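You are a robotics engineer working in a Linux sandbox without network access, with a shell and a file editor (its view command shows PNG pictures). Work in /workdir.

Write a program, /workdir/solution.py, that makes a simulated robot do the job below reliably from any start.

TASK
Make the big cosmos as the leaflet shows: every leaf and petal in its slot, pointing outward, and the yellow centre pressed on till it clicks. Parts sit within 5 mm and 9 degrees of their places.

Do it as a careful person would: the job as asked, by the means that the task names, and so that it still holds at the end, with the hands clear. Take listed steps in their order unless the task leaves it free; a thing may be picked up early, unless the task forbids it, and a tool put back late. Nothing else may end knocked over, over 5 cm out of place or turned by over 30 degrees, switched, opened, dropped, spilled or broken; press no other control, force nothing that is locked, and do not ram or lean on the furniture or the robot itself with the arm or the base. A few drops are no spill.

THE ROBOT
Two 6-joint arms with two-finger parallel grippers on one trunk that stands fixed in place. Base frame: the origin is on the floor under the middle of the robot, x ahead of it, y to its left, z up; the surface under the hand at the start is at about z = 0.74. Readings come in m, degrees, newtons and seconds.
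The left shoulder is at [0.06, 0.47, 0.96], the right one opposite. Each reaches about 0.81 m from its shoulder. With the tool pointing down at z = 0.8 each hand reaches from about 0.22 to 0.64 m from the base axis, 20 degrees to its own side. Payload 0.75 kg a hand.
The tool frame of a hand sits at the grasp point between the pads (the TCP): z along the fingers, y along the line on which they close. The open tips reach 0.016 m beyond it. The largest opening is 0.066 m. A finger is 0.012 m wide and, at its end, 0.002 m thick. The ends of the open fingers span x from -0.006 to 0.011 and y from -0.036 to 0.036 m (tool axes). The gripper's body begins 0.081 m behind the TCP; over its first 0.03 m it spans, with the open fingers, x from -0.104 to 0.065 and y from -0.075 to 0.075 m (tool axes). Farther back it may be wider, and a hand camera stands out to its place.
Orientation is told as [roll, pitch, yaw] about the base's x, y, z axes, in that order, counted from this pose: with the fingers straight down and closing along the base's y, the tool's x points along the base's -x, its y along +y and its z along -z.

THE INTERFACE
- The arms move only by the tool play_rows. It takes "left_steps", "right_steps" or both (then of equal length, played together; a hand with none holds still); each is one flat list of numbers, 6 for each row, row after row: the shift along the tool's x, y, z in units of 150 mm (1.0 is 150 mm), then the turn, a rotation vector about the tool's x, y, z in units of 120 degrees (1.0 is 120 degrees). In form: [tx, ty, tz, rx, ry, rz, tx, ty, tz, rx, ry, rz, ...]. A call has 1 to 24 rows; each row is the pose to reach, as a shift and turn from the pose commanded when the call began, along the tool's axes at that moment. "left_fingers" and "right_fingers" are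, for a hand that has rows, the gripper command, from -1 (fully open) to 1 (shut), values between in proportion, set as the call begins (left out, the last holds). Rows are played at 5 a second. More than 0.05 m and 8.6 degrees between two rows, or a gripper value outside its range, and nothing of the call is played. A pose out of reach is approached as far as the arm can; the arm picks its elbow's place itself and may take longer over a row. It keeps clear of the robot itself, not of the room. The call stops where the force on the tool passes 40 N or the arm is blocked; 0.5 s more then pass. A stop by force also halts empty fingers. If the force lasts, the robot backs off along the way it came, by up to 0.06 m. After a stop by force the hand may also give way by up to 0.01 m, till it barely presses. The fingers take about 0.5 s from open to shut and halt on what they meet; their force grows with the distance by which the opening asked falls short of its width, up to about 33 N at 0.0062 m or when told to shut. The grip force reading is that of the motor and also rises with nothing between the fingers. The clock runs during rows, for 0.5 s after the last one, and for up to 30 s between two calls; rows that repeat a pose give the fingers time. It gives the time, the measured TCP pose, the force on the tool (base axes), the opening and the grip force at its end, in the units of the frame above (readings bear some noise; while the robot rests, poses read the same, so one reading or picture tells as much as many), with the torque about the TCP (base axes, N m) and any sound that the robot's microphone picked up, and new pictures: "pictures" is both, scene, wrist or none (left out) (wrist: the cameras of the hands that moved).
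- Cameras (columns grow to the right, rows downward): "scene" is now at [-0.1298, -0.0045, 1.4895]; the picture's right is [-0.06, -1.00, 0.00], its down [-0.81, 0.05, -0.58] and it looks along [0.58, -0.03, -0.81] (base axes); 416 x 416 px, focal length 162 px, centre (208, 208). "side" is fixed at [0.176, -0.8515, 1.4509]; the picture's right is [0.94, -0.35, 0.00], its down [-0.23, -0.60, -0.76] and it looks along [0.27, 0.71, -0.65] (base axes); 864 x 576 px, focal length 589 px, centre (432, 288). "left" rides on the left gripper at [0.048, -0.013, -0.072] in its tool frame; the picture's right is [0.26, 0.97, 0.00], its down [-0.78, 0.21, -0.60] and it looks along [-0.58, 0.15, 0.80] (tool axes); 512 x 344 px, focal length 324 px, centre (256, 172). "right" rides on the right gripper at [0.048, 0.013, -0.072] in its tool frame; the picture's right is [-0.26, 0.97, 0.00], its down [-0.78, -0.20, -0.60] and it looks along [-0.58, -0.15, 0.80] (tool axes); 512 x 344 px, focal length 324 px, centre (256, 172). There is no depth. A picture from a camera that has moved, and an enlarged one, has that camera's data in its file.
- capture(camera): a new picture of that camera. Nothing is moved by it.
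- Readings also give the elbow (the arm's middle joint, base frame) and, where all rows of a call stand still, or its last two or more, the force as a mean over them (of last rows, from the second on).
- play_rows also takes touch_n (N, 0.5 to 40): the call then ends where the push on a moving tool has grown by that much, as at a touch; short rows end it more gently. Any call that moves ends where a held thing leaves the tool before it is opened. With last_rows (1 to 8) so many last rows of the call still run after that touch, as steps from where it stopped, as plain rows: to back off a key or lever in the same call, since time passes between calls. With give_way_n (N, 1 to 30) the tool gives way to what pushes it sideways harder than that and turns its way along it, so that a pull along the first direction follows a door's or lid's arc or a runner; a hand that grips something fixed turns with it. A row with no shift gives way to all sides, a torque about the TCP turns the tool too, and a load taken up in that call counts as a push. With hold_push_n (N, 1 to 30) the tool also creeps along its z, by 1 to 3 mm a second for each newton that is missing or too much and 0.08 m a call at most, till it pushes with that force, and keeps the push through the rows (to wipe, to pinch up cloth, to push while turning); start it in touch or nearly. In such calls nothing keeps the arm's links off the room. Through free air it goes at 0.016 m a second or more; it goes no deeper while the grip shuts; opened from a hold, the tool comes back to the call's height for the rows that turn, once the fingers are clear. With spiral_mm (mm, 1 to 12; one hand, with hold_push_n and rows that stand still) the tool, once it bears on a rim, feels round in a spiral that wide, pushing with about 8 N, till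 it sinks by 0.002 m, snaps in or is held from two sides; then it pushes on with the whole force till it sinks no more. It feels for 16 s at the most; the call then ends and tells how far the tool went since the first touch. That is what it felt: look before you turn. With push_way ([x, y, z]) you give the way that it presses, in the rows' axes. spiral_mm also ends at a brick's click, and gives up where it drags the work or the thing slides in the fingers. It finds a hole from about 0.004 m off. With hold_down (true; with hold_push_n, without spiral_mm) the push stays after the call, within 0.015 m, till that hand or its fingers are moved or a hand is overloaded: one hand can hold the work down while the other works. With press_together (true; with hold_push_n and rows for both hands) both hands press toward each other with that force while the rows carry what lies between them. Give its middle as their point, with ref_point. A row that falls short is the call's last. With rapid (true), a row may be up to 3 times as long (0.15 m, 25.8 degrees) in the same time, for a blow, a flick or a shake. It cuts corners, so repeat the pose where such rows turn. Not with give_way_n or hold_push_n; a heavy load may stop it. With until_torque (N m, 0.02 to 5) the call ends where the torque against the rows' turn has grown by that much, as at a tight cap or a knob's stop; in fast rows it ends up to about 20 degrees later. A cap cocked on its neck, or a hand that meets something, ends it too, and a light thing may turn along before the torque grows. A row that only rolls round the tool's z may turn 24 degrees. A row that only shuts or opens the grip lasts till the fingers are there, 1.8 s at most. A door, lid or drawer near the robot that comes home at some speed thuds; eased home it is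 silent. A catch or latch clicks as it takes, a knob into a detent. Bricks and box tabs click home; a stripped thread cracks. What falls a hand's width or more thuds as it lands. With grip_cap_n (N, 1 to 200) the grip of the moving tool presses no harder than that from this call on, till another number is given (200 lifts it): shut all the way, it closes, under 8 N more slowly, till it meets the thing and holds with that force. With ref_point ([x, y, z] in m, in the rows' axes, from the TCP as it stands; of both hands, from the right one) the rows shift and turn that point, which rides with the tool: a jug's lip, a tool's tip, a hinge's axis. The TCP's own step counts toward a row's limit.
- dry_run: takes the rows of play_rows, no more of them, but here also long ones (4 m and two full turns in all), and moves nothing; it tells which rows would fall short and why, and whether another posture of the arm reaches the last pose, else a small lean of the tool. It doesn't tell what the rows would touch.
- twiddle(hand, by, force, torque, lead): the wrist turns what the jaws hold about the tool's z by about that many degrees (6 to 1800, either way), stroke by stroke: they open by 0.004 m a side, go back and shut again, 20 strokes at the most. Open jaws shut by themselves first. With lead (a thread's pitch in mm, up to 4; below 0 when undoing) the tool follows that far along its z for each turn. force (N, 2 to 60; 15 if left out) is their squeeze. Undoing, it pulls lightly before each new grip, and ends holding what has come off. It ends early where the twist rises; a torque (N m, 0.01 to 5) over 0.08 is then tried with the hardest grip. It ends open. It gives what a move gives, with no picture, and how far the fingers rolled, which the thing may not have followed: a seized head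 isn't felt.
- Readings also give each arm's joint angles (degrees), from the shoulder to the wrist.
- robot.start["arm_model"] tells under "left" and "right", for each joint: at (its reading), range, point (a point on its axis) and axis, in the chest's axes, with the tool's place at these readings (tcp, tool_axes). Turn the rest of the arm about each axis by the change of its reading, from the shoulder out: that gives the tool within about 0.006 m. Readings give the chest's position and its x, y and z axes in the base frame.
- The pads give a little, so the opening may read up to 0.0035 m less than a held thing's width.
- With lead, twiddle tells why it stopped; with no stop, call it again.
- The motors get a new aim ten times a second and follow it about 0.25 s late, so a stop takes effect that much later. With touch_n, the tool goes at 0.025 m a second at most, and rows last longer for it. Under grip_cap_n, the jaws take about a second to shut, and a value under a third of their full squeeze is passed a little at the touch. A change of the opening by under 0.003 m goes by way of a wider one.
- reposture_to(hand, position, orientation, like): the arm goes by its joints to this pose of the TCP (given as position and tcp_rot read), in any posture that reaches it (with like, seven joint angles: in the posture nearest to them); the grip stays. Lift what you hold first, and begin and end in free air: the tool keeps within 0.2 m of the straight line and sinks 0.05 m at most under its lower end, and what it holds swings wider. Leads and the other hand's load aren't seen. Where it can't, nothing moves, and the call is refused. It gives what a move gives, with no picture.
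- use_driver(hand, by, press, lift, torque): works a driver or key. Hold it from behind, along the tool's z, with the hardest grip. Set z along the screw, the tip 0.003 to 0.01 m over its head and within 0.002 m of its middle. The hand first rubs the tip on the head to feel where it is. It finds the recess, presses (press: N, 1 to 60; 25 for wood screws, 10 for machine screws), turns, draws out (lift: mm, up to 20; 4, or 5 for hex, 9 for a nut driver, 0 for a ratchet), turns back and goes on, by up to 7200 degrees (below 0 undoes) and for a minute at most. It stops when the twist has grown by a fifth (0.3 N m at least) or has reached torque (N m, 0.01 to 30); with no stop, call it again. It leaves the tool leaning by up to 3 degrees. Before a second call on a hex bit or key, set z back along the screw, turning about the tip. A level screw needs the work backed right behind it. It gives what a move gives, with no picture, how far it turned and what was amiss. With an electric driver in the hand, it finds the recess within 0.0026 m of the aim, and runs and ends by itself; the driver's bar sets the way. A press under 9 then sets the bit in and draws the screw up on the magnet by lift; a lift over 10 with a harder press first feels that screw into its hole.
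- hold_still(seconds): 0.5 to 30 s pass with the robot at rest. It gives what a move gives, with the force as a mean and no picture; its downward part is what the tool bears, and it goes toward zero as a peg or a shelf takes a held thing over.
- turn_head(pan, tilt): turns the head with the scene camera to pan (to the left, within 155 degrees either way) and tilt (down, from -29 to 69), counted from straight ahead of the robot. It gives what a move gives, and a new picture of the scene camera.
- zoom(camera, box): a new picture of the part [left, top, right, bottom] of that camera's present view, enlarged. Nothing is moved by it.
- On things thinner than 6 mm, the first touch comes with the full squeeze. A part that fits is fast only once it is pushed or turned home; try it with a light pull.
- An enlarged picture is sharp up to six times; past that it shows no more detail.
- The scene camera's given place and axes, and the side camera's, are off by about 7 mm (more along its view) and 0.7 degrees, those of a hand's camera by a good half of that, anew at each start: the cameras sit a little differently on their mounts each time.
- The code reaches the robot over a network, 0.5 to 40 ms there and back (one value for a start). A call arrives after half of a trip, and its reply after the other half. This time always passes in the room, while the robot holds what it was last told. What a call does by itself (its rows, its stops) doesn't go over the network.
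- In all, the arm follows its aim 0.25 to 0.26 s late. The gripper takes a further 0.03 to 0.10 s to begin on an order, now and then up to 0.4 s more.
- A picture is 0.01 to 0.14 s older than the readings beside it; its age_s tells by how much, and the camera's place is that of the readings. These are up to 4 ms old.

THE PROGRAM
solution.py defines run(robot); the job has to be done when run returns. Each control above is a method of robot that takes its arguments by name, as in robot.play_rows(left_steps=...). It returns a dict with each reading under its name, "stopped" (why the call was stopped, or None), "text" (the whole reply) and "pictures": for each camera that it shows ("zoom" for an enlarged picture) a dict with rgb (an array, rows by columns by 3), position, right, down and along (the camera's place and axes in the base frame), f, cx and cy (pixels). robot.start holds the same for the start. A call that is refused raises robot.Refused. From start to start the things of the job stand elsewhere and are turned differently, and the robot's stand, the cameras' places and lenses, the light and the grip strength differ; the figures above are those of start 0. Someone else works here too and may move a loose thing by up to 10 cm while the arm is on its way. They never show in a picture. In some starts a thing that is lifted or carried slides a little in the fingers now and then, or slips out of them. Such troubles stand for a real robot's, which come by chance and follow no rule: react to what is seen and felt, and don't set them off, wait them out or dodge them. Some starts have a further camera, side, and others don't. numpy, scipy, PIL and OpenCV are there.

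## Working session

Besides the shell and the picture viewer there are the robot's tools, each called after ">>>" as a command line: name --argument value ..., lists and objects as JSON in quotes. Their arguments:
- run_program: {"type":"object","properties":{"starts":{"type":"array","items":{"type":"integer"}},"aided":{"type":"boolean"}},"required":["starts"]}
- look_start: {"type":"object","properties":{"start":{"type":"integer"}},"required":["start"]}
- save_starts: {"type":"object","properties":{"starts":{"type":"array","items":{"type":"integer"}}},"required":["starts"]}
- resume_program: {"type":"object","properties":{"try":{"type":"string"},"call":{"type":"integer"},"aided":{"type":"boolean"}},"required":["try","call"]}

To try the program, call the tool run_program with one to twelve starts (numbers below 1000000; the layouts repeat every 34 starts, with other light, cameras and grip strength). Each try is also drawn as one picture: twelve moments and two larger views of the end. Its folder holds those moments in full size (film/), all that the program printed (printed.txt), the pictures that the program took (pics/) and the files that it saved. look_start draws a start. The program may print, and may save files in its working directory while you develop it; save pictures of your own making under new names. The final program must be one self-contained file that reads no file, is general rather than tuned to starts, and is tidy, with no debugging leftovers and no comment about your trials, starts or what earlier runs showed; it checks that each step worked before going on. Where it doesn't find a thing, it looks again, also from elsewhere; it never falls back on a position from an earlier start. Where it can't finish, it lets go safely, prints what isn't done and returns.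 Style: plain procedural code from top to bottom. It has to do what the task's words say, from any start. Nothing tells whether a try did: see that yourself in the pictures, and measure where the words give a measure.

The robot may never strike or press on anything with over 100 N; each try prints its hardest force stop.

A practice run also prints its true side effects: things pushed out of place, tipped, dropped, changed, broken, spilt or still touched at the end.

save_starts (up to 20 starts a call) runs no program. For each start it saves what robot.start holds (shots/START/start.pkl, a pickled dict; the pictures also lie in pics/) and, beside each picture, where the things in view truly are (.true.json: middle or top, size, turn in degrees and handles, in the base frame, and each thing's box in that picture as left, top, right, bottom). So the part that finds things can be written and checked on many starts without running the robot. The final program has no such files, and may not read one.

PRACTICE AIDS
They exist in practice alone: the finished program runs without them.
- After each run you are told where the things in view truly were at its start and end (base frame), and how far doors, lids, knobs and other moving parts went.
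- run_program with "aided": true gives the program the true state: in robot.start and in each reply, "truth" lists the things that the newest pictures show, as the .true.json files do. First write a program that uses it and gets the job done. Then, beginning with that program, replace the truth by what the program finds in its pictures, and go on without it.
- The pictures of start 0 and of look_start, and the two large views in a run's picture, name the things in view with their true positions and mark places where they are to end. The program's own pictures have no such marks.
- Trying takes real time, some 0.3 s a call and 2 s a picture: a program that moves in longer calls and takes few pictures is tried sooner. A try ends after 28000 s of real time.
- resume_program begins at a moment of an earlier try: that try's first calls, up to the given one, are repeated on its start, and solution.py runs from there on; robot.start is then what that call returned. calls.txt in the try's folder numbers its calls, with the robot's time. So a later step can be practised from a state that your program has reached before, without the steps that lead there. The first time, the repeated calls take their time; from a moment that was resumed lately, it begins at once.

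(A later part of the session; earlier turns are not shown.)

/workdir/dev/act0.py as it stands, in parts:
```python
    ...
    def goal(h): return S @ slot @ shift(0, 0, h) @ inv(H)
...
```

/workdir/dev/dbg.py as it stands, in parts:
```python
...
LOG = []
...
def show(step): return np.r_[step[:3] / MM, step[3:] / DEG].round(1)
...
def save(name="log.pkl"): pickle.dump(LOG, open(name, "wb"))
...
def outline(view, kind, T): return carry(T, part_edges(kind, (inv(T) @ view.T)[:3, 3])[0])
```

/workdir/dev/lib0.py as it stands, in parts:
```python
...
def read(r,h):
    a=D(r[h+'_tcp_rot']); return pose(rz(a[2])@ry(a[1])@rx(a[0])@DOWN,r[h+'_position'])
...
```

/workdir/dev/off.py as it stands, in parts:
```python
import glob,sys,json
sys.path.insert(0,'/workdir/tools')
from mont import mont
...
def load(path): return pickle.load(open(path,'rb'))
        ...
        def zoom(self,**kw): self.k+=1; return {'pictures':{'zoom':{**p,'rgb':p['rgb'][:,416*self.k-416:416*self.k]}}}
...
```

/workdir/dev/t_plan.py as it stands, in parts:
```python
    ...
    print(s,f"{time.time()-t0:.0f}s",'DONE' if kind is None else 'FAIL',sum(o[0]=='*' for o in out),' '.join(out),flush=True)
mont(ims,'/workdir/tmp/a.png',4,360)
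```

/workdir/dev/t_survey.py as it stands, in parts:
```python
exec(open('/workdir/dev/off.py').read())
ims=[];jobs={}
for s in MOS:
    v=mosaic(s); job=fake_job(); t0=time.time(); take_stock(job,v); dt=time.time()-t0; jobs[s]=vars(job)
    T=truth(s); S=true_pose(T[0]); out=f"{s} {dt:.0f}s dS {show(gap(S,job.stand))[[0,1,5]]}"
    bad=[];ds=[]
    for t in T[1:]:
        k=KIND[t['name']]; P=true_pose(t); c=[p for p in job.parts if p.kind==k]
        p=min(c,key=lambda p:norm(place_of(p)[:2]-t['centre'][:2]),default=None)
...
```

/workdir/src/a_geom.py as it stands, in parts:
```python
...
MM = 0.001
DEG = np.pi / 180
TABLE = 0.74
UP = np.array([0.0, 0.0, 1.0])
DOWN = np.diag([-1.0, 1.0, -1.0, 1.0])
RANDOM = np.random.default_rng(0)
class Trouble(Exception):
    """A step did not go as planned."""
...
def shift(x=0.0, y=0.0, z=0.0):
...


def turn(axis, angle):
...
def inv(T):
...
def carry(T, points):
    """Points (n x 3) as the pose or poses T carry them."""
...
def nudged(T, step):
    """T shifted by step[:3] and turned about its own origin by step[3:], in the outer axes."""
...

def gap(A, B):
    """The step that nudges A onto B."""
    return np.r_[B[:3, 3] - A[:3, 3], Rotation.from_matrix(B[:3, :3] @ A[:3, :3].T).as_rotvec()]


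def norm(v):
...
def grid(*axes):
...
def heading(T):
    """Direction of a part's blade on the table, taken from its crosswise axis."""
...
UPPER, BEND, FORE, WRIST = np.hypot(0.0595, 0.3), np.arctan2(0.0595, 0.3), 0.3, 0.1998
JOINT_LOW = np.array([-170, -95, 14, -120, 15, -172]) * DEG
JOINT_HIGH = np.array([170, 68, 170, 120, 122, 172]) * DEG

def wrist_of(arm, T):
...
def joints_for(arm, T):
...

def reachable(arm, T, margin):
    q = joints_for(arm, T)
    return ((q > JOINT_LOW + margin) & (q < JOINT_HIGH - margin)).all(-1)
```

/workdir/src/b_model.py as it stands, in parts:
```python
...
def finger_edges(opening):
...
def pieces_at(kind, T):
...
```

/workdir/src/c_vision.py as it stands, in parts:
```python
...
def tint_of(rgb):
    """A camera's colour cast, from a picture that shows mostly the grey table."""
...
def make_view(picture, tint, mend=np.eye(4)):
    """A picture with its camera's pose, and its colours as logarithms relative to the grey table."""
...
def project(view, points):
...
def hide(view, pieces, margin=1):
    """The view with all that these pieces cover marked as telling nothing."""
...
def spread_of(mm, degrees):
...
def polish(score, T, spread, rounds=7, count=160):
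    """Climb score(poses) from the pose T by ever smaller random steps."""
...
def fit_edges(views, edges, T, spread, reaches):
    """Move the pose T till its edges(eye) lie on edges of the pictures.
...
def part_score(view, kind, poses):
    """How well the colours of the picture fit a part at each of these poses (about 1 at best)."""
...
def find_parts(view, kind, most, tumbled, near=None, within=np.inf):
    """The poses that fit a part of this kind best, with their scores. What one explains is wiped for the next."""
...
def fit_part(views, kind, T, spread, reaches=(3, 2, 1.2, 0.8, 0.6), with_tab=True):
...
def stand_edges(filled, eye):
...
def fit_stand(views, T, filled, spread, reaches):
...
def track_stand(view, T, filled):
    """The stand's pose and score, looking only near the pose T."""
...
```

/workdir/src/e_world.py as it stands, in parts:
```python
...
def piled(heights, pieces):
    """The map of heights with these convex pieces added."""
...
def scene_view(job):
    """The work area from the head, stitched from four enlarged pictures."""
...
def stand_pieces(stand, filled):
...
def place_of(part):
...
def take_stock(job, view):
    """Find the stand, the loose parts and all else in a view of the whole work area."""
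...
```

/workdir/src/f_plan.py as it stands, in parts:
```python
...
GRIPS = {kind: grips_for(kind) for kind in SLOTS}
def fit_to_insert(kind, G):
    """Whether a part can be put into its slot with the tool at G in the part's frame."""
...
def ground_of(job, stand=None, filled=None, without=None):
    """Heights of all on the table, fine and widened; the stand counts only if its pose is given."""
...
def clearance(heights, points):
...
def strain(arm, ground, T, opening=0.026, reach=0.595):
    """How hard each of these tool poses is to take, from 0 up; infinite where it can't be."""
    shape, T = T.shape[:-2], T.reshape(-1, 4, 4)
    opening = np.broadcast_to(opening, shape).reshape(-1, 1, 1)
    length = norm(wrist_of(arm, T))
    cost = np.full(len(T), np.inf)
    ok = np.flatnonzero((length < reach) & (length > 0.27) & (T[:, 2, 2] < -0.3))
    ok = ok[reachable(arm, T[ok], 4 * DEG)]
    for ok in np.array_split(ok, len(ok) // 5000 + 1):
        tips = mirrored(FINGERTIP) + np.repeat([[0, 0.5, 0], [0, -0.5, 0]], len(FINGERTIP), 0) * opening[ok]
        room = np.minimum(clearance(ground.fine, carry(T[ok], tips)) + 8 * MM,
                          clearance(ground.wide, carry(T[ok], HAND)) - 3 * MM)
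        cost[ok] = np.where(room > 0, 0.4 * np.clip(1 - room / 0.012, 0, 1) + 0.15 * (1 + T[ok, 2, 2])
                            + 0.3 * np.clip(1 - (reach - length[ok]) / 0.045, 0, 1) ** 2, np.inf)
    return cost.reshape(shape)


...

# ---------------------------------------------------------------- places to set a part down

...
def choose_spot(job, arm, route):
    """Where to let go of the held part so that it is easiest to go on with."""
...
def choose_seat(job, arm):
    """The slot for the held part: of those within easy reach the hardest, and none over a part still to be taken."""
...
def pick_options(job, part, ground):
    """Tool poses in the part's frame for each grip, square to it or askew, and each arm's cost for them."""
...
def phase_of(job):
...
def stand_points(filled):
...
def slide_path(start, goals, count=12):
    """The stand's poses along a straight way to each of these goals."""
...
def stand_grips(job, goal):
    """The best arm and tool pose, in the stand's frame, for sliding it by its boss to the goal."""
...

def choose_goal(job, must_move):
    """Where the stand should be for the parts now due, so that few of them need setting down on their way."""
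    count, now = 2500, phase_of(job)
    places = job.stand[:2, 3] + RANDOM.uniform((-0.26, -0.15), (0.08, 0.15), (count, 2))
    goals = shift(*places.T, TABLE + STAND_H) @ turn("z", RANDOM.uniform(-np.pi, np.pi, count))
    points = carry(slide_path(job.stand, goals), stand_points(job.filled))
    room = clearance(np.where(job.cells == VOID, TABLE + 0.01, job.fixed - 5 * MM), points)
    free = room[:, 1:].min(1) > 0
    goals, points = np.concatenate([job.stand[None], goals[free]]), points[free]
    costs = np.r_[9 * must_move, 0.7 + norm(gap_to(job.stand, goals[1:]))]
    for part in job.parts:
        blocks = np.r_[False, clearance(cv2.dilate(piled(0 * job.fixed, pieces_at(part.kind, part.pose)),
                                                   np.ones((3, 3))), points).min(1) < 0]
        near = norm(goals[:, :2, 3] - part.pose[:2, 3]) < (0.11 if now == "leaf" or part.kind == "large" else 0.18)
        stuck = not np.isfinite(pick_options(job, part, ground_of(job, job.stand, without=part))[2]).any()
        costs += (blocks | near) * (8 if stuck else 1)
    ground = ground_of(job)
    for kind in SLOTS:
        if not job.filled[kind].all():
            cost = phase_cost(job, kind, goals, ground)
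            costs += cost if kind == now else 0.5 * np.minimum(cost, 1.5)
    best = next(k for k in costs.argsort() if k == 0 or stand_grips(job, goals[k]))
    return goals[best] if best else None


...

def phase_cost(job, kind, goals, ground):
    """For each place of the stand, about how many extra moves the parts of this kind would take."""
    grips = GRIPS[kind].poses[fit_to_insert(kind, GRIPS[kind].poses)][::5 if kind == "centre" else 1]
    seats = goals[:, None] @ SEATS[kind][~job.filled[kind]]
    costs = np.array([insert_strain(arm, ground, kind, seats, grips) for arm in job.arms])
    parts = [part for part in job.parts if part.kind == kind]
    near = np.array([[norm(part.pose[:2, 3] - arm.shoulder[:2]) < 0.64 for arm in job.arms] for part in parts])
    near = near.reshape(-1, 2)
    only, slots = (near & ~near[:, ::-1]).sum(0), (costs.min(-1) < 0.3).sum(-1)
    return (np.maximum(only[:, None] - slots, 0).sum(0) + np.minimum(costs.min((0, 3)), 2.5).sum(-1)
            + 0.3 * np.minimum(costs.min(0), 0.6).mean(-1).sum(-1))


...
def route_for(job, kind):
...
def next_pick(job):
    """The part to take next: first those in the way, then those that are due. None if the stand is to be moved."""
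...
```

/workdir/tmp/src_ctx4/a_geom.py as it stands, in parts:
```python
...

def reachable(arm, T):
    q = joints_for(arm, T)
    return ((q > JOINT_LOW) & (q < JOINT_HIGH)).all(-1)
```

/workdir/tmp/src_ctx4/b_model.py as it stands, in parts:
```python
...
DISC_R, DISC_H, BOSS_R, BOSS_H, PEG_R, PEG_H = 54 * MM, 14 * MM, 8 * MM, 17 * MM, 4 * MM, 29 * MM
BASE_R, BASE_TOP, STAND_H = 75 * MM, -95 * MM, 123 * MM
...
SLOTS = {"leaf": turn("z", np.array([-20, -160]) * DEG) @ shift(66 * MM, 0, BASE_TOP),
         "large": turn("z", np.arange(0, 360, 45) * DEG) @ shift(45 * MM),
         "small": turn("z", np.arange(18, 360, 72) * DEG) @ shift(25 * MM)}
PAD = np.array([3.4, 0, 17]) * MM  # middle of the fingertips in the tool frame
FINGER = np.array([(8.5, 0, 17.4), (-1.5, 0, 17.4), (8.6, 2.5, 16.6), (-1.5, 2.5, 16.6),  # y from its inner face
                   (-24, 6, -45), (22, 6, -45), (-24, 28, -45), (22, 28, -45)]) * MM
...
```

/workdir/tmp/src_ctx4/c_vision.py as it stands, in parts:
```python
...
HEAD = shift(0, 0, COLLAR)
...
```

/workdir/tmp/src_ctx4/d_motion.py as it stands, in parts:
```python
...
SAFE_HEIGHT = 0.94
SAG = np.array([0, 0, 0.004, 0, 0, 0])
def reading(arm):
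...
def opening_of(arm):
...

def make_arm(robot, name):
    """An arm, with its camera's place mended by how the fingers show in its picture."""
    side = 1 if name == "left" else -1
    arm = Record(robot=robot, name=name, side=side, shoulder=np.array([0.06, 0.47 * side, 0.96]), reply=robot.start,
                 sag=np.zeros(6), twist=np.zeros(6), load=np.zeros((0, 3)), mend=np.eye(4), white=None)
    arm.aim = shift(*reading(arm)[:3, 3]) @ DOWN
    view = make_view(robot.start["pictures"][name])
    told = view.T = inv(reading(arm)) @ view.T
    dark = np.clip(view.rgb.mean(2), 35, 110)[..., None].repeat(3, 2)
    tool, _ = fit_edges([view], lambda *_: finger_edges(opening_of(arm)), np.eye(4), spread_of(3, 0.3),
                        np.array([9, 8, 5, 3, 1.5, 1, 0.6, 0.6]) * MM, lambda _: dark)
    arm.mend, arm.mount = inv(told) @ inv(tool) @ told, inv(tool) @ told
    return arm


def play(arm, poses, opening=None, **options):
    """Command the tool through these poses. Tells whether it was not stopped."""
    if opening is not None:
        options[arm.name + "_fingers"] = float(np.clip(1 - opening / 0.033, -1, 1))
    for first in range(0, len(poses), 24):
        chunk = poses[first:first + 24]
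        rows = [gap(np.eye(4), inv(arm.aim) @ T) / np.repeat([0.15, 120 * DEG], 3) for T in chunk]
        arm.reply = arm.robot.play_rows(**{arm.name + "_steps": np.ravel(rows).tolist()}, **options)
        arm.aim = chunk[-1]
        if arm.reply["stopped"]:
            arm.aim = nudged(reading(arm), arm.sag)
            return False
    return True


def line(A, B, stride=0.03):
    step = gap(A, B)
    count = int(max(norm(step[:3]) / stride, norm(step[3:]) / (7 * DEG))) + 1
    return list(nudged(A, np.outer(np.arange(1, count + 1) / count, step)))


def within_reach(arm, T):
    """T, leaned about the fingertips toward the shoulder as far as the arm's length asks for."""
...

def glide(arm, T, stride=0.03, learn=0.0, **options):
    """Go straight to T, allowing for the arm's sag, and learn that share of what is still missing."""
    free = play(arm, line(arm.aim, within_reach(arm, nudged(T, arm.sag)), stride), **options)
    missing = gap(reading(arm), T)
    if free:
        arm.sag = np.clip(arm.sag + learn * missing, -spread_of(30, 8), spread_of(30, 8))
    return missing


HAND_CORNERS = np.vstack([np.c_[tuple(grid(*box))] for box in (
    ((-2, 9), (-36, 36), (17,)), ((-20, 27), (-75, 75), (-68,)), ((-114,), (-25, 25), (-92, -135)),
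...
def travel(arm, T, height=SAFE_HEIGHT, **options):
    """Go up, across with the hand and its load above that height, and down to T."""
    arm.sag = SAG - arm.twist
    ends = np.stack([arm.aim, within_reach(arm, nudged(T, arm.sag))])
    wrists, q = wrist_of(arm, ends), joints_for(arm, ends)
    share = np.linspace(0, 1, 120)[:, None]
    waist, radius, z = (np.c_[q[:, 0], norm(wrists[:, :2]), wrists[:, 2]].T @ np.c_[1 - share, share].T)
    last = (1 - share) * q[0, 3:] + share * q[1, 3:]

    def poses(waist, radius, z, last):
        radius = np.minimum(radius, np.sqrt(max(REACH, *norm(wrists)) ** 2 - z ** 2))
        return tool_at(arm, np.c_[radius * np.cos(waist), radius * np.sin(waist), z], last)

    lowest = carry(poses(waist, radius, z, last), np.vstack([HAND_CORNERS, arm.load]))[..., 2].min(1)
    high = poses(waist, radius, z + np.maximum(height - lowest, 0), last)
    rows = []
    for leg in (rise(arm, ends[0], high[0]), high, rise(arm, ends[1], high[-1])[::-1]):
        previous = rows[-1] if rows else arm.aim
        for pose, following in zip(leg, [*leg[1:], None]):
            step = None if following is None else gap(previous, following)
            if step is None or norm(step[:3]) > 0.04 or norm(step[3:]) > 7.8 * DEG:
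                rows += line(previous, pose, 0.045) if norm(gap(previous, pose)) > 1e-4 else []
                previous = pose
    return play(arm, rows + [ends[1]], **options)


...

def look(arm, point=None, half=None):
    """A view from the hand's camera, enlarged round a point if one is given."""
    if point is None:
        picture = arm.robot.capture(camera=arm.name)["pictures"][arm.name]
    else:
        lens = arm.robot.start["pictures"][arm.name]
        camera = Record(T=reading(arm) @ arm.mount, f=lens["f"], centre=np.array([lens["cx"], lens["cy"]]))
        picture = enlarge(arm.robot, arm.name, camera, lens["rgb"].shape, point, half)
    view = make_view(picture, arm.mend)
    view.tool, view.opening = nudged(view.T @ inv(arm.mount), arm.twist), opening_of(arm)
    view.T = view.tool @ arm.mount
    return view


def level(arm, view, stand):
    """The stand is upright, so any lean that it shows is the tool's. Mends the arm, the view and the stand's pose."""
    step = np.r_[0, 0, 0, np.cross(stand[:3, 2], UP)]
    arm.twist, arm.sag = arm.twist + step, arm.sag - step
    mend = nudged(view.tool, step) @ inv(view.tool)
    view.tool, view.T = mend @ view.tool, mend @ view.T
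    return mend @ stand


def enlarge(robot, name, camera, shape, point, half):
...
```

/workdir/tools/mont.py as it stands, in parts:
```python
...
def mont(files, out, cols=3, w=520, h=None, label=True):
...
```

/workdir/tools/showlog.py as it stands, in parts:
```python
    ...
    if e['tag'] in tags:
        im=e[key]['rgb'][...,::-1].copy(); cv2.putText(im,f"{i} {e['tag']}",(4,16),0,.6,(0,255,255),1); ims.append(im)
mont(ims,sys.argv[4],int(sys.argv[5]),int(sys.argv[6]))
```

```bash
cd /workdir; python - <<'E'
p='/workdir/src/a_geom.py'; s=open(p).read()
s=s.replace('[-170, -95, 14, -120, 15, -172]','[-170, -95, 16, -120, 13, -167]').replace('[170, 68, 170, 120, 122, 172]','[170, 69, 170, 120, 119, 167]')
s=s.replace('''def reachable(arm, T, margin):
    q = joints_for(arm, T)
    return ((q > JOINT_LOW + margin) & (q < JOINT_HIGH - margin)).all(-1)''','''def reachable(arm, T):
    q = joints_for(arm, T)
    return ((q > JOINT_LOW) & (q < JOINT_HIGH)).all(-1)''')
s=s.replace('''def gap(A, B):''','''def raised(T, distance):
    return nudged(T, [0, 0, distance])


def drawn_back(T, distance):
    return T @ shift(0, 0, -distance)


def gap(A, B):''')
open(p,'w').write(s)
p='/workdir/src/f_plan.py'; s=open(p).read()
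s=s.replace('reachable(arm, T[ok], 4 * DEG)','reachable(arm, T[ok])')
a=s.index('def choose_goal('); b=s.index('def phase_cost(')
s=s[:a]+'''def goal_costs(job, goals, stuck):
    """For each place of the stand, about how many extra moves the rest of the job would take from there."""
    now, ground = phase_of(job), ground_of(job)
    points = carry(slide_path(job.stand, goals), stand_points(job.filled))
    costs = np.zeros(len(goals))
    for part, is_stuck in zip(job.parts, stuck):
        shape = cv2.dilate(piled(0 * job.fixed, pieces_at(part.kind, part.pose)), np.ones((3, 3)))
        blocks = (clearance(shape, points).min(1) < 0) & (norm(goals - job.stand).sum(-1) > 0)
        distance = norm(goals[:, :2, 3] - part.pose[:2, 3])
        if is_stuck:
            costs += 8 * blocks + (6 if part.kind == now else 2) * np.clip((0.24 - distance) / 0.1, 0, 1)
        else:
            costs += blocks | (distance < (0.11 if now == "leaf" or part.kind == "large" else 0.18))
    for kind in SLOTS:
        if not job.filled[kind].all():
            cost = phase_cost(job, kind, goals, ground)
            costs += cost if kind == now else 0.5 * np.minimum(cost, 1.5)
    return costs


def choose_goal(job, must_move):
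    """Where to slide the stand for the parts now due; None if it may as well stay."""
    stuck = [np.isinf(pick_options(job, part, ground_of(job, job.stand, without=part))[2].min()) for part in job.parts]
    goals, costs = job.stand[None], goal_costs(job, job.stand[None], stuck) + 9 * must_move
    around = nudged(job.stand, [-0.09, 0, 0])
    for count, spread in ((3000, spread_of((170, 150, 0), (0, 0, 180))), (400, spread_of((20, 20, 0), (0, 0, 25)))):
        tries = nudged(around, RANDOM.uniform(-spread, spread, (count, 6)))
        room = clearance(np.where(job.cells == VOID, TABLE + 0.01, job.fixed - 5 * MM),
                         carry(slide_path(job.stand, tries), stand_points(job.filled)))
        tries = tries[room[:, 1:].min(1) > 0]
        effort = 0.7 + 2 * norm((tries - job.stand)[:, :2, 3]) + 0.1 * norm((tries - job.stand)[:, :2, 0])
        goals, costs = np.concatenate([goals, tries]), np.r_[costs, effort + goal_costs(job, tries, stuck)]
        best = next(k for k in costs.argsort() if k == 0 or stand_grips(job, goals[k]))
        around = goals[best]
    return goals[best] if best else None


'''+s[b:]
s=s.replace('''# ---------------------------------------------------------------- places to set''','''def viewing_pose(job, arm, point, like, distance):
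    """A tool pose, turned much like the given one, from which the hand's camera has a free view of the point."""
    about, lean, off = grid(np.arange(0, 360, 15), (-35, -20, -5, 10, 25), (20, 28, 38))
    poses = turn("z", about * DEG) @ turn("y", lean * DEG) @ DOWN
    rays = (poses @ turn("y", -off * DEG))[:, :3, 2]
    poses[:, :3, 3] = point - distance * rays - poses[:, :3, :3] @ arm.mount[:3, 3]
    ground = ground_of(job, job.stand)
    sight = clearance(ground.wide, point - rays[:, None] * np.linspace(0.07, distance, 15)[:, None])
    costs = (strain(arm, ground, raised(poses, -0.015), 0.066) + 1.5 * rays[:, 2] + 2 * (sight < 0)
             + 0.2 * norm(joints_for(arm, poses)[:, 3:] - joints_for(arm, like)[3:]) + abs(off - 28) / 100)
    if np.isfinite(costs.min()):
        return poses[costs.argmin()]
    if distance > 0.5:
        raise Trouble("there is no place to look from")
    return viewing_pose(job, arm, point, like, distance + 0.05)


# ---------------------------------------------------------------- places to set''')
open(p,'w').write(s)

p='/workdir/src/d_motion.py'; s=open(p).read()
a=s.index('def make_arm('); b=s.index('def play(')
s=s[:a]+'''def make_arm(robot, name):
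    """An arm, with its camera's place mended by how the fingers show in its picture."""
    side, picture = 1 if name == "left" else -1, robot.start["pictures"][name]
    arm = Record(robot=robot, name=name, side=side, shoulder=np.array([0.06, 0.47 * side, 0.96]), reply=robot.start,
                 sag=np.zeros(6), twist=np.zeros(6), offset=np.zeros(3), tint=tint_of(picture["rgb"]),
                 kind=None, held=None, stand=None, parked=False)
    arm.aim = shift(*reading(arm)[:3, 3]) @ DOWN
    view = make_view(picture, arm.tint)
    told = view.T = inv(reading(arm)) @ view.T
    view.rgb = np.clip(view.rgb.mean(2), 35, 110)[..., None].repeat(3, 2)
    tool, _ = fit_edges([view], lambda eye: finger_edges(opening_of(arm)), np.eye(4), spread_of(3, 0.3),
                        (9, 8, 5, 3, 1.5, 1, 0.6, 0.6))
    arm.mend, arm.mount = inv(told) @ inv(tool) @ told, inv(tool) @ told
    return arm


'''+s[b:]
a=s.index('def play('); b=s.index('def line(')
s=s[:a]+'''def play(arm, poses, opening=None, **options):
    """Command the tool through these poses. Any stop that was not asked for is trouble."""
    if opening is not None:
        options[arm.name + "_fingers"] = float(np.clip(1 - opening / 0.033, -1, 1))
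    arm.parked = False
    for first in range(0, len(poses), 24):
        chunk = poses[first:first + 24]
        rows = [gap(np.eye(4), inv(arm.aim) @ T) / np.repeat([0.15, 120 * DEG], 3) for T in chunk]
        arm.reply = arm.robot.play_rows(**{arm.name + "_steps": np.ravel(rows).tolist()}, **options)
        arm.aim = chunk[-1]
        if arm.reply["stopped"]:
            arm.aim = nudged(reading(arm), arm.sag)
            raise Trouble(f"the {arm.name} arm was stopped: {arm.reply['stopped']}")


def grip(arm, opening):
    play(arm, [arm.aim] * 2, opening)
    return opening_of(arm)


'''+s[b:]
a=s.index('def glide('); b=s.index('HAND_CORNERS =')
s=s[:a]+'''def note_sag(arm, T, gain):
    """Learn that share of how far the tool has come to rest from T. Gives what is missing."""
    missing = gap(reading(arm), T)
    arm.sag = np.clip(arm.sag + gain * missing, -spread_of(30, 10), spread_of(30, 10))
    return missing


def glide(arm, T, gain=0.0, stride=0.03, opening=None):
    """Go straight to T, allowing for the arm's sag."""
    play(arm, line(arm.aim, within_reach(arm, nudged(T, arm.sag)), stride), opening)
    return note_sag(arm, within_reach(arm, T), gain)


'''+s[b:]
a=s.index('HAND_CORNERS ='); b=s.index('    arm.sag = SAG')
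s=s[:a]+'''def travel(arm, T, height=SAFE_HEIGHT, opening=None):
    """Go up, across with the hand and its load above that height, and down to T."""
'''+s[b:]
a=s.index('    lowest = carry('); b=s.index('def look(')
s=s[:a]+'''    points = np.vstack([HAND, box((3,), (-36, 36), (17,))] + ([carry(arm.held, BODY[arm.kind])] if arm.kind else []))
    lowest = carry(poses(waist, radius, z, last), points)[..., 2].min(1)
    high = poses(waist, radius, z + np.maximum(height - lowest, 0), last)
    rows = [arm.aim]
    for leg in (high[:1], high, ends[1:]):
        for pose, following in zip(leg, [*leg[1:], None]):
            step = None if following is None else gap(rows[-1], following)
            if step is None or norm(step[:3]) > 0.04 or norm(step[3:]) > 7.8 * DEG:
                rows += line(rows[-1], pose, 0.045) if norm(gap(rows[-1], pose)) > 1e-4 else []
    play(arm, rows[1:] + [ends[1]], opening)
    if norm(note_sag(arm, within_reach(arm, T), 1.0)[:3]) > 0.04:
        raise Trouble(f"the {arm.name} arm did not get where it was sent")


'''+s[b:]
a=s.index('def look(')
s=s[:a]+'''def look(arm, point=None, half=None):
    """A view from the hand's camera, enlarged to show that far (half) round a point if one is given."""
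    if point is None:
        picture = arm.robot.capture(camera=arm.name)["pictures"][arm.name]
    else:
        lens = arm.robot.start["pictures"][arm.name]
        camera = Record(T=reading(arm) @ arm.mount, f=lens["f"], centre=np.array([lens["cx"], lens["cy"]]))
        size = np.array(lens["rgb"].shape[1::-1]) / 2
        reach = size * np.clip(half * camera.f / norm(point - camera.T[:3, 3]) / size[1], 1 / 6, 1)
        middle = np.clip(project(camera, point), reach, 2 * size - reach)
        picture = arm.robot.zoom(camera=arm.name, box=np.r_[middle - reach, middle + reach].tolist())["pictures"]["zoom"]
    view = make_view(picture, arm.tint, arm.mend)
    view.tool = nudged(view.T @ inv(arm.mount), arm.twist)
    view.T = view.tool @ arm.mount
    fingers = [carry(view.tool, (FINGER + [0, opening_of(arm) / 2, 0]) * [1, side, 1]) for side in (1, -1)]
    return hide(view, fingers, int(view.f / 130))


def park(arm):
    if not arm.parked:
        travel(arm, shift(*arm.shoulder) @ turn("z", 40 * DEG * arm.side) @ shift(0.3, 0, 0.03) @ DOWN)
        arm.parked = True
'''
open(p,'w').write(s)
E
cat > src/g_act.py <<'E'


# ---------------------------------------------------------------- looking with a hand's camera

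OPEN = 0.066
GAIN = np.array([0.8, 0.8, 0.5, 0.8, 0.8, 0.8])
SIDEWAYS = np.array([0.6, 0.6, 0, 0.6, 0.6, 0.6])


def use(job, arm):
    """Get the other arm out of this one's way."""
    for other in job.arms:
        if other is not arm:
            park(other)


def height_near(job, point):
    """How high the hand must pass within its own length of the point."""
    return ground_of(job, job.stand).fine[norm(CELLS - point[:2]) < 0.2].max() + 0.03


def see_part(job, arm, part):
    """Find a part anew near where it is thought to be. Gives its pose as this arm reckons."""
    view = look(arm)
    view = hide(view, stand_pieces(nudged(job.stand, arm.offset), job.filled), 4)
    place = place_of(part) + arm.offset
    found = find_parts(view, part.kind, 2, job.tumbled, place, 0.04)
    found = [(T, score - 6 * norm(carry(T, MIDDLE[part.kind][None])[0, :2] - place[:2])) for T, score in found
             if score > 0.45]
    if not found:
        job.ghosts += [part] * (part.score < 0.6)
        raise Trouble(f"the {part.kind} part is not where it was seen")
    return max(found, key=lambda t: t[1])[0]


def follow_part(arm, kind, T, mm, degrees):
    """The pose of a part that is near the pose T."""
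    T, met = fit_part([look(arm)], kind, T, spread_of(mm, degrees), (1.3 * mm, mm, 2, 1.2, 0.8, 0.6), T[2, 2] < 0.985)
    if met < 0.25:
        raise Trouble(f"the {kind} part was lost from sight")
    return T


def see_held(arm, view, loosely=False):
    """Mend the pose of the held part from a view. Gives the share of its edges that were met."""
    kind, T = arm.kind, view.tool @ arm.held
    fits = [fit_part([view], kind, T, spread_of(1, 2), (2, 1.2, 0.8, 0.5, 0.4))]
    if loosely or fits[0][1] < 0.6:
        pad = view.tool @ shift(*PAD)
        near = polish(lambda poses: part_score(view, kind, poses @ inv(pad) @ T), pad, spread_of(2, 6), 8, 300)[0]
        fits += [fit_part([view], kind, start, spread_of(3, 5), (4, 3, 2, 1.2, 0.8, 0.5, 0.4))
                 for start in (T, near @ inv(pad) @ T)]
    T, met = max(fits, key=lambda t: t[1])
    arm.held = inv(view.tool) @ T
    return met


def see_stand(job, arm, views, loosely=False):
    """Mend the stand's pose as this arm reckons it. The stand is upright, so any lean that it shows is the tool's."""
    tool, stand = views[0].tool, arm.stand
    if arm.kind:
        views = [hide(view, pieces_at(arm.kind, tool @ arm.held), int(view.f / 130)) for view in views]
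    if loosely:
        stand, score = track_stand(views[0], stand, job.filled)
        stand, met = fit_stand(views, stand, job.filled, spread_of(5, 3), (3, 2, 1.2, 0.8, 0.5))
        if score < 0.5 or met < 0.45:
            raise Trouble("the stand is not where it was seen")
    else:
        stand, met = fit_stand(views, stand, job.filled, spread_of(2, 0.7), (3, 2, 1.2, 0.8, 0.5))
    lean = np.r_[0, 0, 0, np.cross(stand[:3, 2], UP)]
    arm.twist, arm.sag = arm.twist + lean, arm.sag - lean
    arm.stand = nudged(tool, lean) @ inv(tool) @ stand
    return met


def stand_guess(job, arm):
    if arm.stand is None:
        arm.stand = nudged(job.stand, arm.offset)
    return arm.stand


# ---------------------------------------------------------------- taking and setting down

def close_in(arm, T):
    """Bring the tool the last millimetres to T, as near as it gets."""
    glide(arm, drawn_back(T, 0.005), GAIN)
    for _ in range(3):
        if norm(glide(arm, T, GAIN)[:3]) < 1.3 * MM:
            break


def squared(kind, held):
    """How a part lies in the hand once the pads have centred it and turned it square."""
    if kind != "centre":
        across = held[:3, 1] * np.sign(held[1, 1])
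        held = nudged(shift(*PAD), np.r_[0, 0, 0, np.cross(across, [0, 1, 0])]) @ shift(*-PAD) @ held
    return nudged(held, [0, -carry(held, MIDDLE[kind][None] * [0, 0, 0.5])[0, 1], 0])


def take(job, pick):
    """Look at a part and pick it up, unless it turns out to lie otherwise than the grip was chosen for."""
    arm, part, kind = pick.arm, pick.part, pick.part.kind
    use(job, arm)
    view_from = viewing_pose(job, arm, place_of(part), part.pose @ pick.pose, 0.2)
    travel(arm, nudged(view_from, arm.offset), opening=OPEN)
    T = see_part(job, arm, part)
    if kind == "centre":
        T = shift(*T[:3, 3]) @ shift(*-part.pose[:3, 3]) @ part.pose
    if norm(gap(part.pose, T)[3:]) > 14 * DEG and part.score < 1.1:
        seen = Record(kind=kind, pose=T)
        part.pose, part.score = nudged(T, place_of(part) - place_of(seen)), 1.1
        return
    job.failed.append(pick)
    travel(arm, drawn_back(T @ pick.pose, 0.035), height_near(job, place_of(part)))
    T = follow_part(arm, kind, T, 5, 3)
    glide(arm, drawn_back(T @ pick.pose, 0.016), GAIN, opening=max(pick.opening, 0.04))
    T = follow_part(arm, kind, T, 3, 2)
    arm.offset += 0.5 * (np.clip(place_of(Record(kind=kind, pose=T)) - place_of(part), -0.025, 0.025) - arm.offset)
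    glide(arm, drawn_back(T @ pick.pose, 0.01), GAIN, opening=pick.opening)
    close_in(arm, T @ pick.pose)
    held = squared(kind, inv(reading(arm)) @ T)
    if grip(arm, 0) < 0.004:
        raise Trouble(f"the fingers missed the {kind} part")
    arm.kind, arm.held = kind, held
    job.parts = [other for other in job.parts if other is not part]
    glide(arm, raised(reading(arm), 0.045), stride=0.012)
    if see_held(arm, look(arm), loosely=True) < 0.3 or opening_of(arm) < 0.004:
        raise Trouble(f"the {kind} part is not in the hand as it should be")
    job.failed.pop()


def let_go(arm, opening, distance):
    kind, arm.kind = arm.kind, None
    grip(arm, opening)
    glide(arm, drawn_back(reading(arm), distance), stride=0.02)
    return kind


def set_down(job, arm):
    """Lay the held part on a free spot."""
    release, spot = choose_spot(job, arm, route_for(job, arm.kind))
    T = nudged(release, arm.offset) @ inv(arm.held)
    travel(arm, raised(T, 0.025))
    glide(arm, raised(T, 0.008), GAIN)
    glide(arm, T, stride=0.005)
    tipped = norm(gap(release, spot)[3:]) > 25 * DEG and arm.kind != "centre"
    kind = let_go(arm, OPEN if tipped else min(opening_of(arm) + 0.02, OPEN), 0.045)
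    job.parts.append(Record(kind=kind, pose=spot, score=0.9))
    job.stale |= tipped


def slide_stand(job):
    """Take the stand by its boss, ease its weight and slide it to the goal."""
    goal, job.goal, job.stale = job.goal, None, True
    choice = stand_grips(job, goal)
    if choice is None:
        raise Trouble("the stand can't be slid there")
    arm, G = choice
    use(job, arm)
    travel(arm, nudged(viewing_pose(job, arm, job.stand[:3, 3], job.stand @ G, 0.17), arm.offset), opening=0.04)
    stand_guess(job, arm)
    see_stand(job, arm, [look(arm)], loosely=True)
    travel(arm, drawn_back(arm.stand @ G, 0.04), TABLE + STAND_H + 0.05, opening=0.028)
    see_stand(job, arm, [look(arm)], loosely=True)
    glide(arm, drawn_back(arm.stand @ G, 0.018), GAIN)
    close_in(arm, arm.stand @ G)
    if abs(grip(arm, 0) - 2 * BOSS_R) > 0.003:
        raise Trouble("the fingers missed the stand's boss")
    path = nudged(slide_path(job.stand, goal, 24), gap(job.stand, arm.stand)) @ G
    for other in job.arms:
        other.stand = None
    glide(arm, raised(path[0], 0.018), stride=0.005)
    play(arm, [nudged(raised(T, 0.018), arm.sag) for T in path])
    glide(arm, raised(path[-1], -0.003), stride=0.004)
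    glide(arm, raised(reading(arm), -0.001))
    job.stand = goal
    let_go(arm, 0.028, 0.04)


# ---------------------------------------------------------------- putting a part into its slot

FIRST_LOOK = {"leaf": (0.02, 0, 0.125), "large": (-0.055, 0, 0.05), "small": (-0.035, 0, 0.05), "centre": (0, 0, 0.06)}
NUDGES = np.array([(0, 0), (0, 0), (1.6, 0), (-1.6, 0), (0, 1.6), (0, -1.6)]) * MM


def holding(arm, slot, x, y, z):
    """The tool pose that holds the part square to the slot, at that place from its mouth."""
    return arm.stand @ slot @ shift(x, y, z) @ inv(arm.held)


def tab_at(arm, slot):
    return (inv(arm.stand @ slot) @ reading(arm) @ arm.held)[:3, 3]


def see_both(job, arm, loosely=False, zoom_on=None):
    """Look at the held part and the stand; closely too, if a point is given."""
    views = [look(arm)] + ([] if zoom_on is None else [look(arm, zoom_on, 0.03)])
    if see_held(arm, views[-1 if arm.kind != "leaf" else 0]) < 0.3 or opening_of(arm) < 0.004:
        raise Trouble(f"the {arm.kind} part has left the hand")
    see_stand(job, arm, views, loosely)


def see_from_both_sides(job, arm, slot, height):
    """Find a slot that the held part hides from above. Errors of the two looks cancel."""
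    across, stands = (inv(slot) @ inv(arm.stand) @ holding(arm, slot, 0, 0, 0))[:2, 1], []
    for side in (1, -1):
        glide(arm, holding(arm, slot, *(0.036 * side * across + [0.012 * (arm.kind == "leaf"), 0]), height), GAIN)
        see_both(job, arm)
        stands.append(arm.stand)
    arm.stand = nudged(stands[0], gap(*stands) / 2)


def push_in(arm, slot, nudge):
    """Lower the tab into the slot till it bears on something. Gives how deep it is."""
    for height in np.arange(4, -DEPTH / MM - 9, -4.5) * MM:
        glide(arm, holding(arm, slot, *nudge, height), GAIN if height > 0 else SIDEWAYS)
        if tab_at(arm, slot)[2] > height + 0.005 or tab_at(arm, slot)[2] < -DEPTH - 0.002:
            break
    return -tab_at(arm, slot)[2]


def insert(job, arm, index, spin):
    """Put the held part into its slot, let go, and see that it sits."""
    kind, slot = arm.kind, SLOTS[arm.kind][index] @ spin
    job.misses[kind][index] += 1
    stand_guess(job, arm)
    travel(arm, holding(arm, slot, *FIRST_LOOK[kind]))
    see_both(job, arm, loosely=True)
    if not fit_to_insert(kind, inv(arm.held)):
        return
    if kind == "centre":
        return press_on(job, arm, slot)
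    if kind == "leaf":
        glide(arm, holding(arm, slot, 0.012, 0, 0.03), GAIN)
        see_from_both_sides(job, arm, slot, 0.024)
    else:
        glide(arm, holding(arm, slot, 0, 0, 0.042), GAIN)
    for nudge in NUDGES:
        glide(arm, holding(arm, slot, 0, 0, 0.018), GAIN)
        glide(arm, holding(arm, slot, 0, 0, 0.009), GAIN)
        if kind != "leaf":
            see_both(job, arm, zoom_on=(arm.stand @ slot)[:3, 3] + [0, 0, 0.012])
        push_in(arm, slot, nudge)
        see_held(arm, look(arm))
        if tab_at(arm, slot)[2] < -DEPTH + 0.004:
            break
        glide(arm, raised(reading(arm), 0.018))
        if not fit_to_insert(kind, inv(arm.held)):
            return
    else:
        glide(arm, holding(arm, slot, 0, 0, 0.04))
        return set_down(job, arm)
    glide(arm, raised(reading(arm), -0.001))
    let_go(arm, opening_of(arm) + 0.009, 0.04)
    job.filled[kind][index] = True
    error = seat_error(job, arm, kind, index)
    if norm(error[:3]) > 0.0045 or norm(error[3:]) > 8.5 * DEG:
        raise Trouble(f"the {kind} part does not sit well")


def seat_error(job, arm, kind, index):
    """How far a part that was let go is from its place."""
    grip(arm, OPEN)
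    view = look(arm)
    see_stand(job, arm, [view])
    seat = inv(reading(arm)) @ arm.stand @ SEATS[kind][index]
    T, met = fit_part([view], kind, view.tool @ seat, spread_of(3, 5), (4, 3, 2, 1.2, 0.8, 0.6), False)
    return gap(np.eye(4), inv(view.tool @ seat) @ T) + (met < 0.35)


def press_on(job, arm, slot):
    """Set the centre on its peg and press till it clicks."""
    glide(arm, holding(arm, slot, 0, 0, 0.03), GAIN)
    see_from_both_sides(job, arm, slot, 0.02)
    for height in (0.016, 0.008, 0.003):
        glide(arm, holding(arm, slot, 0, 0, height), GAIN)
    down = reading(arm)[:3, :3].T @ -UP
    arm.reply = arm.robot.play_rows(**{arm.name + "_steps": [0.0] * 60}, hold_push_n=25, spiral_mm=5,
                                    push_way=down.tolist())
    print(arm.reply["text"], tab_at(arm, slot))
    arm.aim = nudged(reading(arm), arm.sag)
    let_go(arm, opening_of(arm) + 0.01, 0.04)
    job.filled["centre"][0] = True
E
cat > src/h_run.py <<'E'


# ---------------------------------------------------------------- the job

def survey(job):
    for arm in job.arms:
        park(arm)
    before = job.stand
    take_stock(job, scene_view(job))
    job.stale = False
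    if before is None or norm(gap(before, job.stand) * [1, 1, 1, 0.15, 0.15, 0.15]) > 0.015:
        job.placed_for = job.goal = None
        for arm in job.arms:
            arm.stand = None


def recover(job):
    """After any trouble: drop what is not truly held, get the hands up, and look at everything anew."""
    job.stale = True
    for arm in job.arms:
        if arm.kind and opening_of(arm) < 0.004:
            arm.kind, job.tumbled = None, True
        if not arm.parked:
            if not arm.kind:
                grip(arm, min(opening_of(arm) + 0.015, OPEN))
            glide(arm, drawn_back(reading(arm), 0.03))


def step(job):
    arm = next((arm for arm in job.arms if arm.kind), None)
    if arm:
        seat = choose_seat(job, arm) if arm.kind == phase_of(job) and job.goal is None else None
        return insert(job, arm, *seat) if seat else set_down(job, arm)
    pick = next_pick(job)
    return take(job, pick) if pick else slide_stand(job)


def run(robot):
    job = Record(robot=robot, arms=[make_arm(robot, name) for name in ("left", "right")], boxes=None, cells=None,
                 stand=None, goal=None, placed_for=None, parts=[], ghosts=[], failed=[], stale=True, tumbled=False,
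                 filled={kind: np.zeros(len(slots), bool) for kind, slots in SLOTS.items()},
                 misses={kind: np.zeros(len(slots)) for kind, slots in SLOTS.items()})
    troubles = 0
    for _ in range(160):
        try:
            if job.stale:
                survey(job)
            if phase_of(job) is None or troubles > 8:
                break
            step(job)
        except Trouble as trouble:
            print(trouble)
            troubles += 1
            recover(job)
    for arm in job.arms:
        park(arm)
E
cat > dev/trace.py <<'E'


# ---- development tracing (not part of the final program)
import traceback
_T0 = time.time(); _OUT = open("dev.txt", "w"); _JOB = []; _LAST = []
def say(*a, end="\n"): print(*a, file=_OUT, end=end, flush=True)
def _simt(): return max(a.reply["time_s"] for a in _JOB[0].arms) if _JOB else 0
def snap(tag, view, sets):
    LOG.append(dict(tag=tag, jpg=cv2.imencode(".jpg", np.clip(view.rgb[..., ::-1], 0, 255).astype("u1"), [1, 88])[1],
                    px=[project(view, P).astype("f2") for P in sets], T=view.T, f=view.f, centre=view.centre, tool=view.tool,
                    raw=getattr(view, "name", None), clear=np.packbits(view.clear > .5)))
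    LOG[-1]["clear"] = None
    return f"#{len(LOG) - 1}"
def _wrap(name, after=None, before=None):
    f = globals()[name]
    def g(*a, **k):
        c = before(*a, **k) if before else None
        r = f(*a, **k)
        if after: after(r, c, *a, **k)
        return r
    globals()[name] = g
_MET = {}
_wrap("look", lambda r, c, *a: _LAST.append(r) or _LAST.__delitem__(slice(0, -2)))
_wrap("fit_part", lambda r, c, *a, **k: _MET.update(part=r[1], P=r[0], kind=a[1]))
_wrap("fit_stand", lambda r, c, *a, **k: _MET.update(stand=r[1], S=r[0]))
_wrap("track_stand", lambda r, c, *a, **k: _MET.update(track=r[1]))
_wrap("find_parts", lambda r, c, *a, **k: _MET.update(found=[round(s, 2) for _, s in r]))
def _head(text):
    say(f"\n[{time.time() - _T0:.0f}s/{_simt():.0f}] {text}", end=" ")
def _stock(r, c, job, view):
    _JOB[:] = [job]
    _head("SURVEY " + snap("survey", view, [carry(job.stand, stand_edges(job.filled, (inv(job.stand) @ view.T)[:3, 3])[0])] + [outline(view, p.kind, p.pose) for p in job.parts]))
    say("stand", (job.stand[:2, 3] / MM).round(), round(heading(job.stand) / DEG), " ".join(f"{p.kind[:2]}{p.score:.2f}" for p in job.parts), end="")
    LOG[-1]["job"] = pickle.dumps({k: v for k, v in vars(job).items() if k not in ("robot", "arms", "failed", "fixed")})
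_wrap("take_stock", _stock)
def _g(G): return f"{np.degrees(np.arctan2(-G[0, 2], -G[2, 2])):.0f}{'f' if G[1, 1] < 0 else ''}{(G @ shift(*PAD))[:3, 3] / MM}"
_wrap("take", before=lambda job, p: _head(f"TAKE {p.arm.name} {p.part.kind} {(p.part.pose[:2, 3] / MM).round()} tilt{np.degrees(np.arccos(p.part.pose[2, 2])):.0f} grip {_g(GRIPS[p.part.kind].poses[p.grip])} askew{norm(gap(p.pose, GRIPS[p.part.kind].poses[p.grip])[3:]) / DEG:.0f} cost{p.cost:.2f} w{norm(wrist_of(p.arm, p.part.pose @ p.pose)):.3f}"))
_wrap("see_part", lambda r, c, job, arm, part: say("see", snap("see", _LAST[-1], [outline(_LAST[-1], part.kind, r)]), _MET["found"], show(gap(nudged(part.pose, arm.offset) @ HEAD, r @ HEAD)).round(), end=" "))
_wrap("follow_part", lambda r, c, arm, kind, T, *a: say("fol", snap("follow", _LAST[-1], [outline(_LAST[-1], kind, r)]), round(_MET["part"], 2), show(gap(T @ HEAD, r @ HEAD)).round(), end=" "))
_wrap("close_in", lambda r, c, arm, T: say("at", show(gap(reading(arm), T))[:3], end=" "))
_wrap("grip", lambda r, c, arm, o: o == 0 and say(f"shut{r / MM:.1f}", end=" "))
_wrap("see_held", lambda r, c, arm, view, loosely=False: say("held", snap("held", view, [outline(view, arm.kind, view.tool @ arm.held)]), round(r, 2), _g(inv(arm.held)) if loosely else "", "d", show(gap(c, arm.held))[:3], end=" "), lambda arm, *a, **k: arm.held)
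def _stand(r, c, job, arm, views, loosely=False):
    for v in views: n = snap("stand", v, [carry(_MET["S"], stand_edges(job.filled, (inv(_MET["S"]) @ v.T)[:3, 3])[0])] + ([outline(v, arm.kind, v.tool @ arm.held)] if arm.kind else []))
    say("stand", n, round(r, 2), f"tr{_MET['track']:.2f}" if loosely else "", show(gap(c, arm.stand))[[0, 1, 2, 5]], end=" ")
_wrap("see_stand", _stand, lambda job, arm, *a, **k: arm.stand)
_wrap("set_down", lambda r, c, job, arm: say((job.parts[-1].pose[:3, 3] / MM).round(), round(heading(job.parts[-1].pose) / DEG), end=""), lambda job, arm: _head("SET DOWN"))
_wrap("slide_stand", before=lambda job: _head(f"SLIDE to {(job.goal[:2, 3] / MM).round()} {heading(job.goal) / DEG:.0f}"))
_wrap("insert", before=lambda job, arm, i, spin: _head(f"INSERT {arm.kind} {i} w{norm(wrist_of(arm, job.stand @ SEATS[arm.kind][i] @ spin @ inv(arm.held))):.3f}"))
_wrap("push_in", lambda r, c, arm, slot, n: say("\n    push", tab_at(arm, slot) / MM, end=" "))
_wrap("seat_error", lambda r, c, job, arm, kind, i: say("SEAT", snap("seat", _LAST[-1], [outline(_LAST[-1], kind, _MET["P"])]), round(_MET["part"], 2), show(r), end=""))
def _trouble(self, *a):
    Exception.__init__(self, *a)
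    say("\n  !!", *a, _MET.get("found"), {k: round(v, 2) for k, v in _MET.items() if k in ("part", "stand", "track")}, snap("trouble", _LAST[-1], []) if _LAST else "", end="")
Trouble.__init__ = _trouble
_run = run
def run(robot):
    try: _run(robot)
    except BaseException: say(traceback.format_exc()); raise
    finally: _head("END"); save()
E
cat > tools/sl.py <<'E'
import sys,pickle,cv2,numpy as np,glob
sys.path.insert(0,'/workdir/tools')
from mont import mont
# usage: sl.py run selection(tags, numbers or a:b) cols width [x]
L=pickle.load(open(glob.glob(f'/workdir/runs/{sys.argv[1]}*/log.pkl')[0],'rb')); sel=sys.argv[2].split(','); ims=[]
for i,e in enumerate(L):
    if any((':' in s and int(s.split(':')[0])<=i<int(s.split(':')[1])) or s==e['tag'] or s==str(i) for s in sel):
        im=cv2.imdecode(e['jpg'],1); k=int(sys.argv[4])/im.shape[1]; im=cv2.resize(im,None,fx=k,fy=k,interpolation=cv2.INTER_CUBIC)
        if len(sys.argv)<6:
            for P,c in zip(e['px'],[(255,0,0),(0,255,255),(0,0,255),(0,255,0),(255,255,0)]*9):
                for u in np.clip(np.nan_to_num(P.astype('f4'))*k,-9999,9999): cv2.circle(im,(int(u[0]),int(u[1])),1,c,-1)
        cv2.putText(im,f"{i} {e['tag']}",(4,18),0,.6,(0,255,255),2); ims.append(im)
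mont(ims,'/workdir/tmp/a.png',int(sys.argv[3]),int(sys.argv[4]))
E
./mk.sh dev/trace.py
export OMP_NUM_THREADS=1; (timeout 500 python dev/t_plan.py 6 16 > tmp/p1.txt 2>&1 &) ; timeout 500 python dev/t_plan.py 18 1 0; cat tmp/p1.txt
```

```text
18 54s DONE 7 <l -41,32,-128 lean35> *Lg Lg *Rg Lg Lp *Lp Lp Lp Lp Lp Lp Lp Lp <l -72,11,0 lean12> Lw Lw *Rw Lw *Rw Lw *Rw Lw *Rc Lc
1 77s DONE 8 Rg *Lg(2.7) Lg *Lp *Lw *Lw <l -117,-10,-33 lean12> Lp Lp Lp Lp Lp Lp *Lp Lp *Lp Lp Lw Lw Rw Rw !no small par <l -1,2,68 lean0> *Rw Rw *Rc Rc
0 63s DONE 4 <r -37,-67,10 lean35> Rg Rg *Lp *Rw *Rw <r -161,29,-0 lean15> <r 2,2,-113 lean0> Lp Lp Lp Lp Lp Lp Lp Lp Rw Rw Rw Rw *Rw Rw Rc
6 71s DONE 10 <l -34,-33,98 lean25> *Rg Rg *Rg(4.4) *Rg Lg *Lp *Lp *Lp <l -6,103,-114 lean12> Lp Lp Lp Lp Lp Lp Lp *Lp Lp *Lw <l -89,-52,-32 lean0> Lw Lw Rw Lw *Rw(2.3) Lw *Rc Lc
16 43s DONE 6 <r -76,9,101 lean45> Rg *Rg Lg *Lp *Lp *Lw *Rw <r -112,112,-23 lean35> Lp *Lp Lp Lp Lp Lp Lp Lp Lp <l 6,-101,75 lean25> Rw Rw Lw Rw !no small par <r -1,-2,-105 lean25> Rw Rc(1.6)
```

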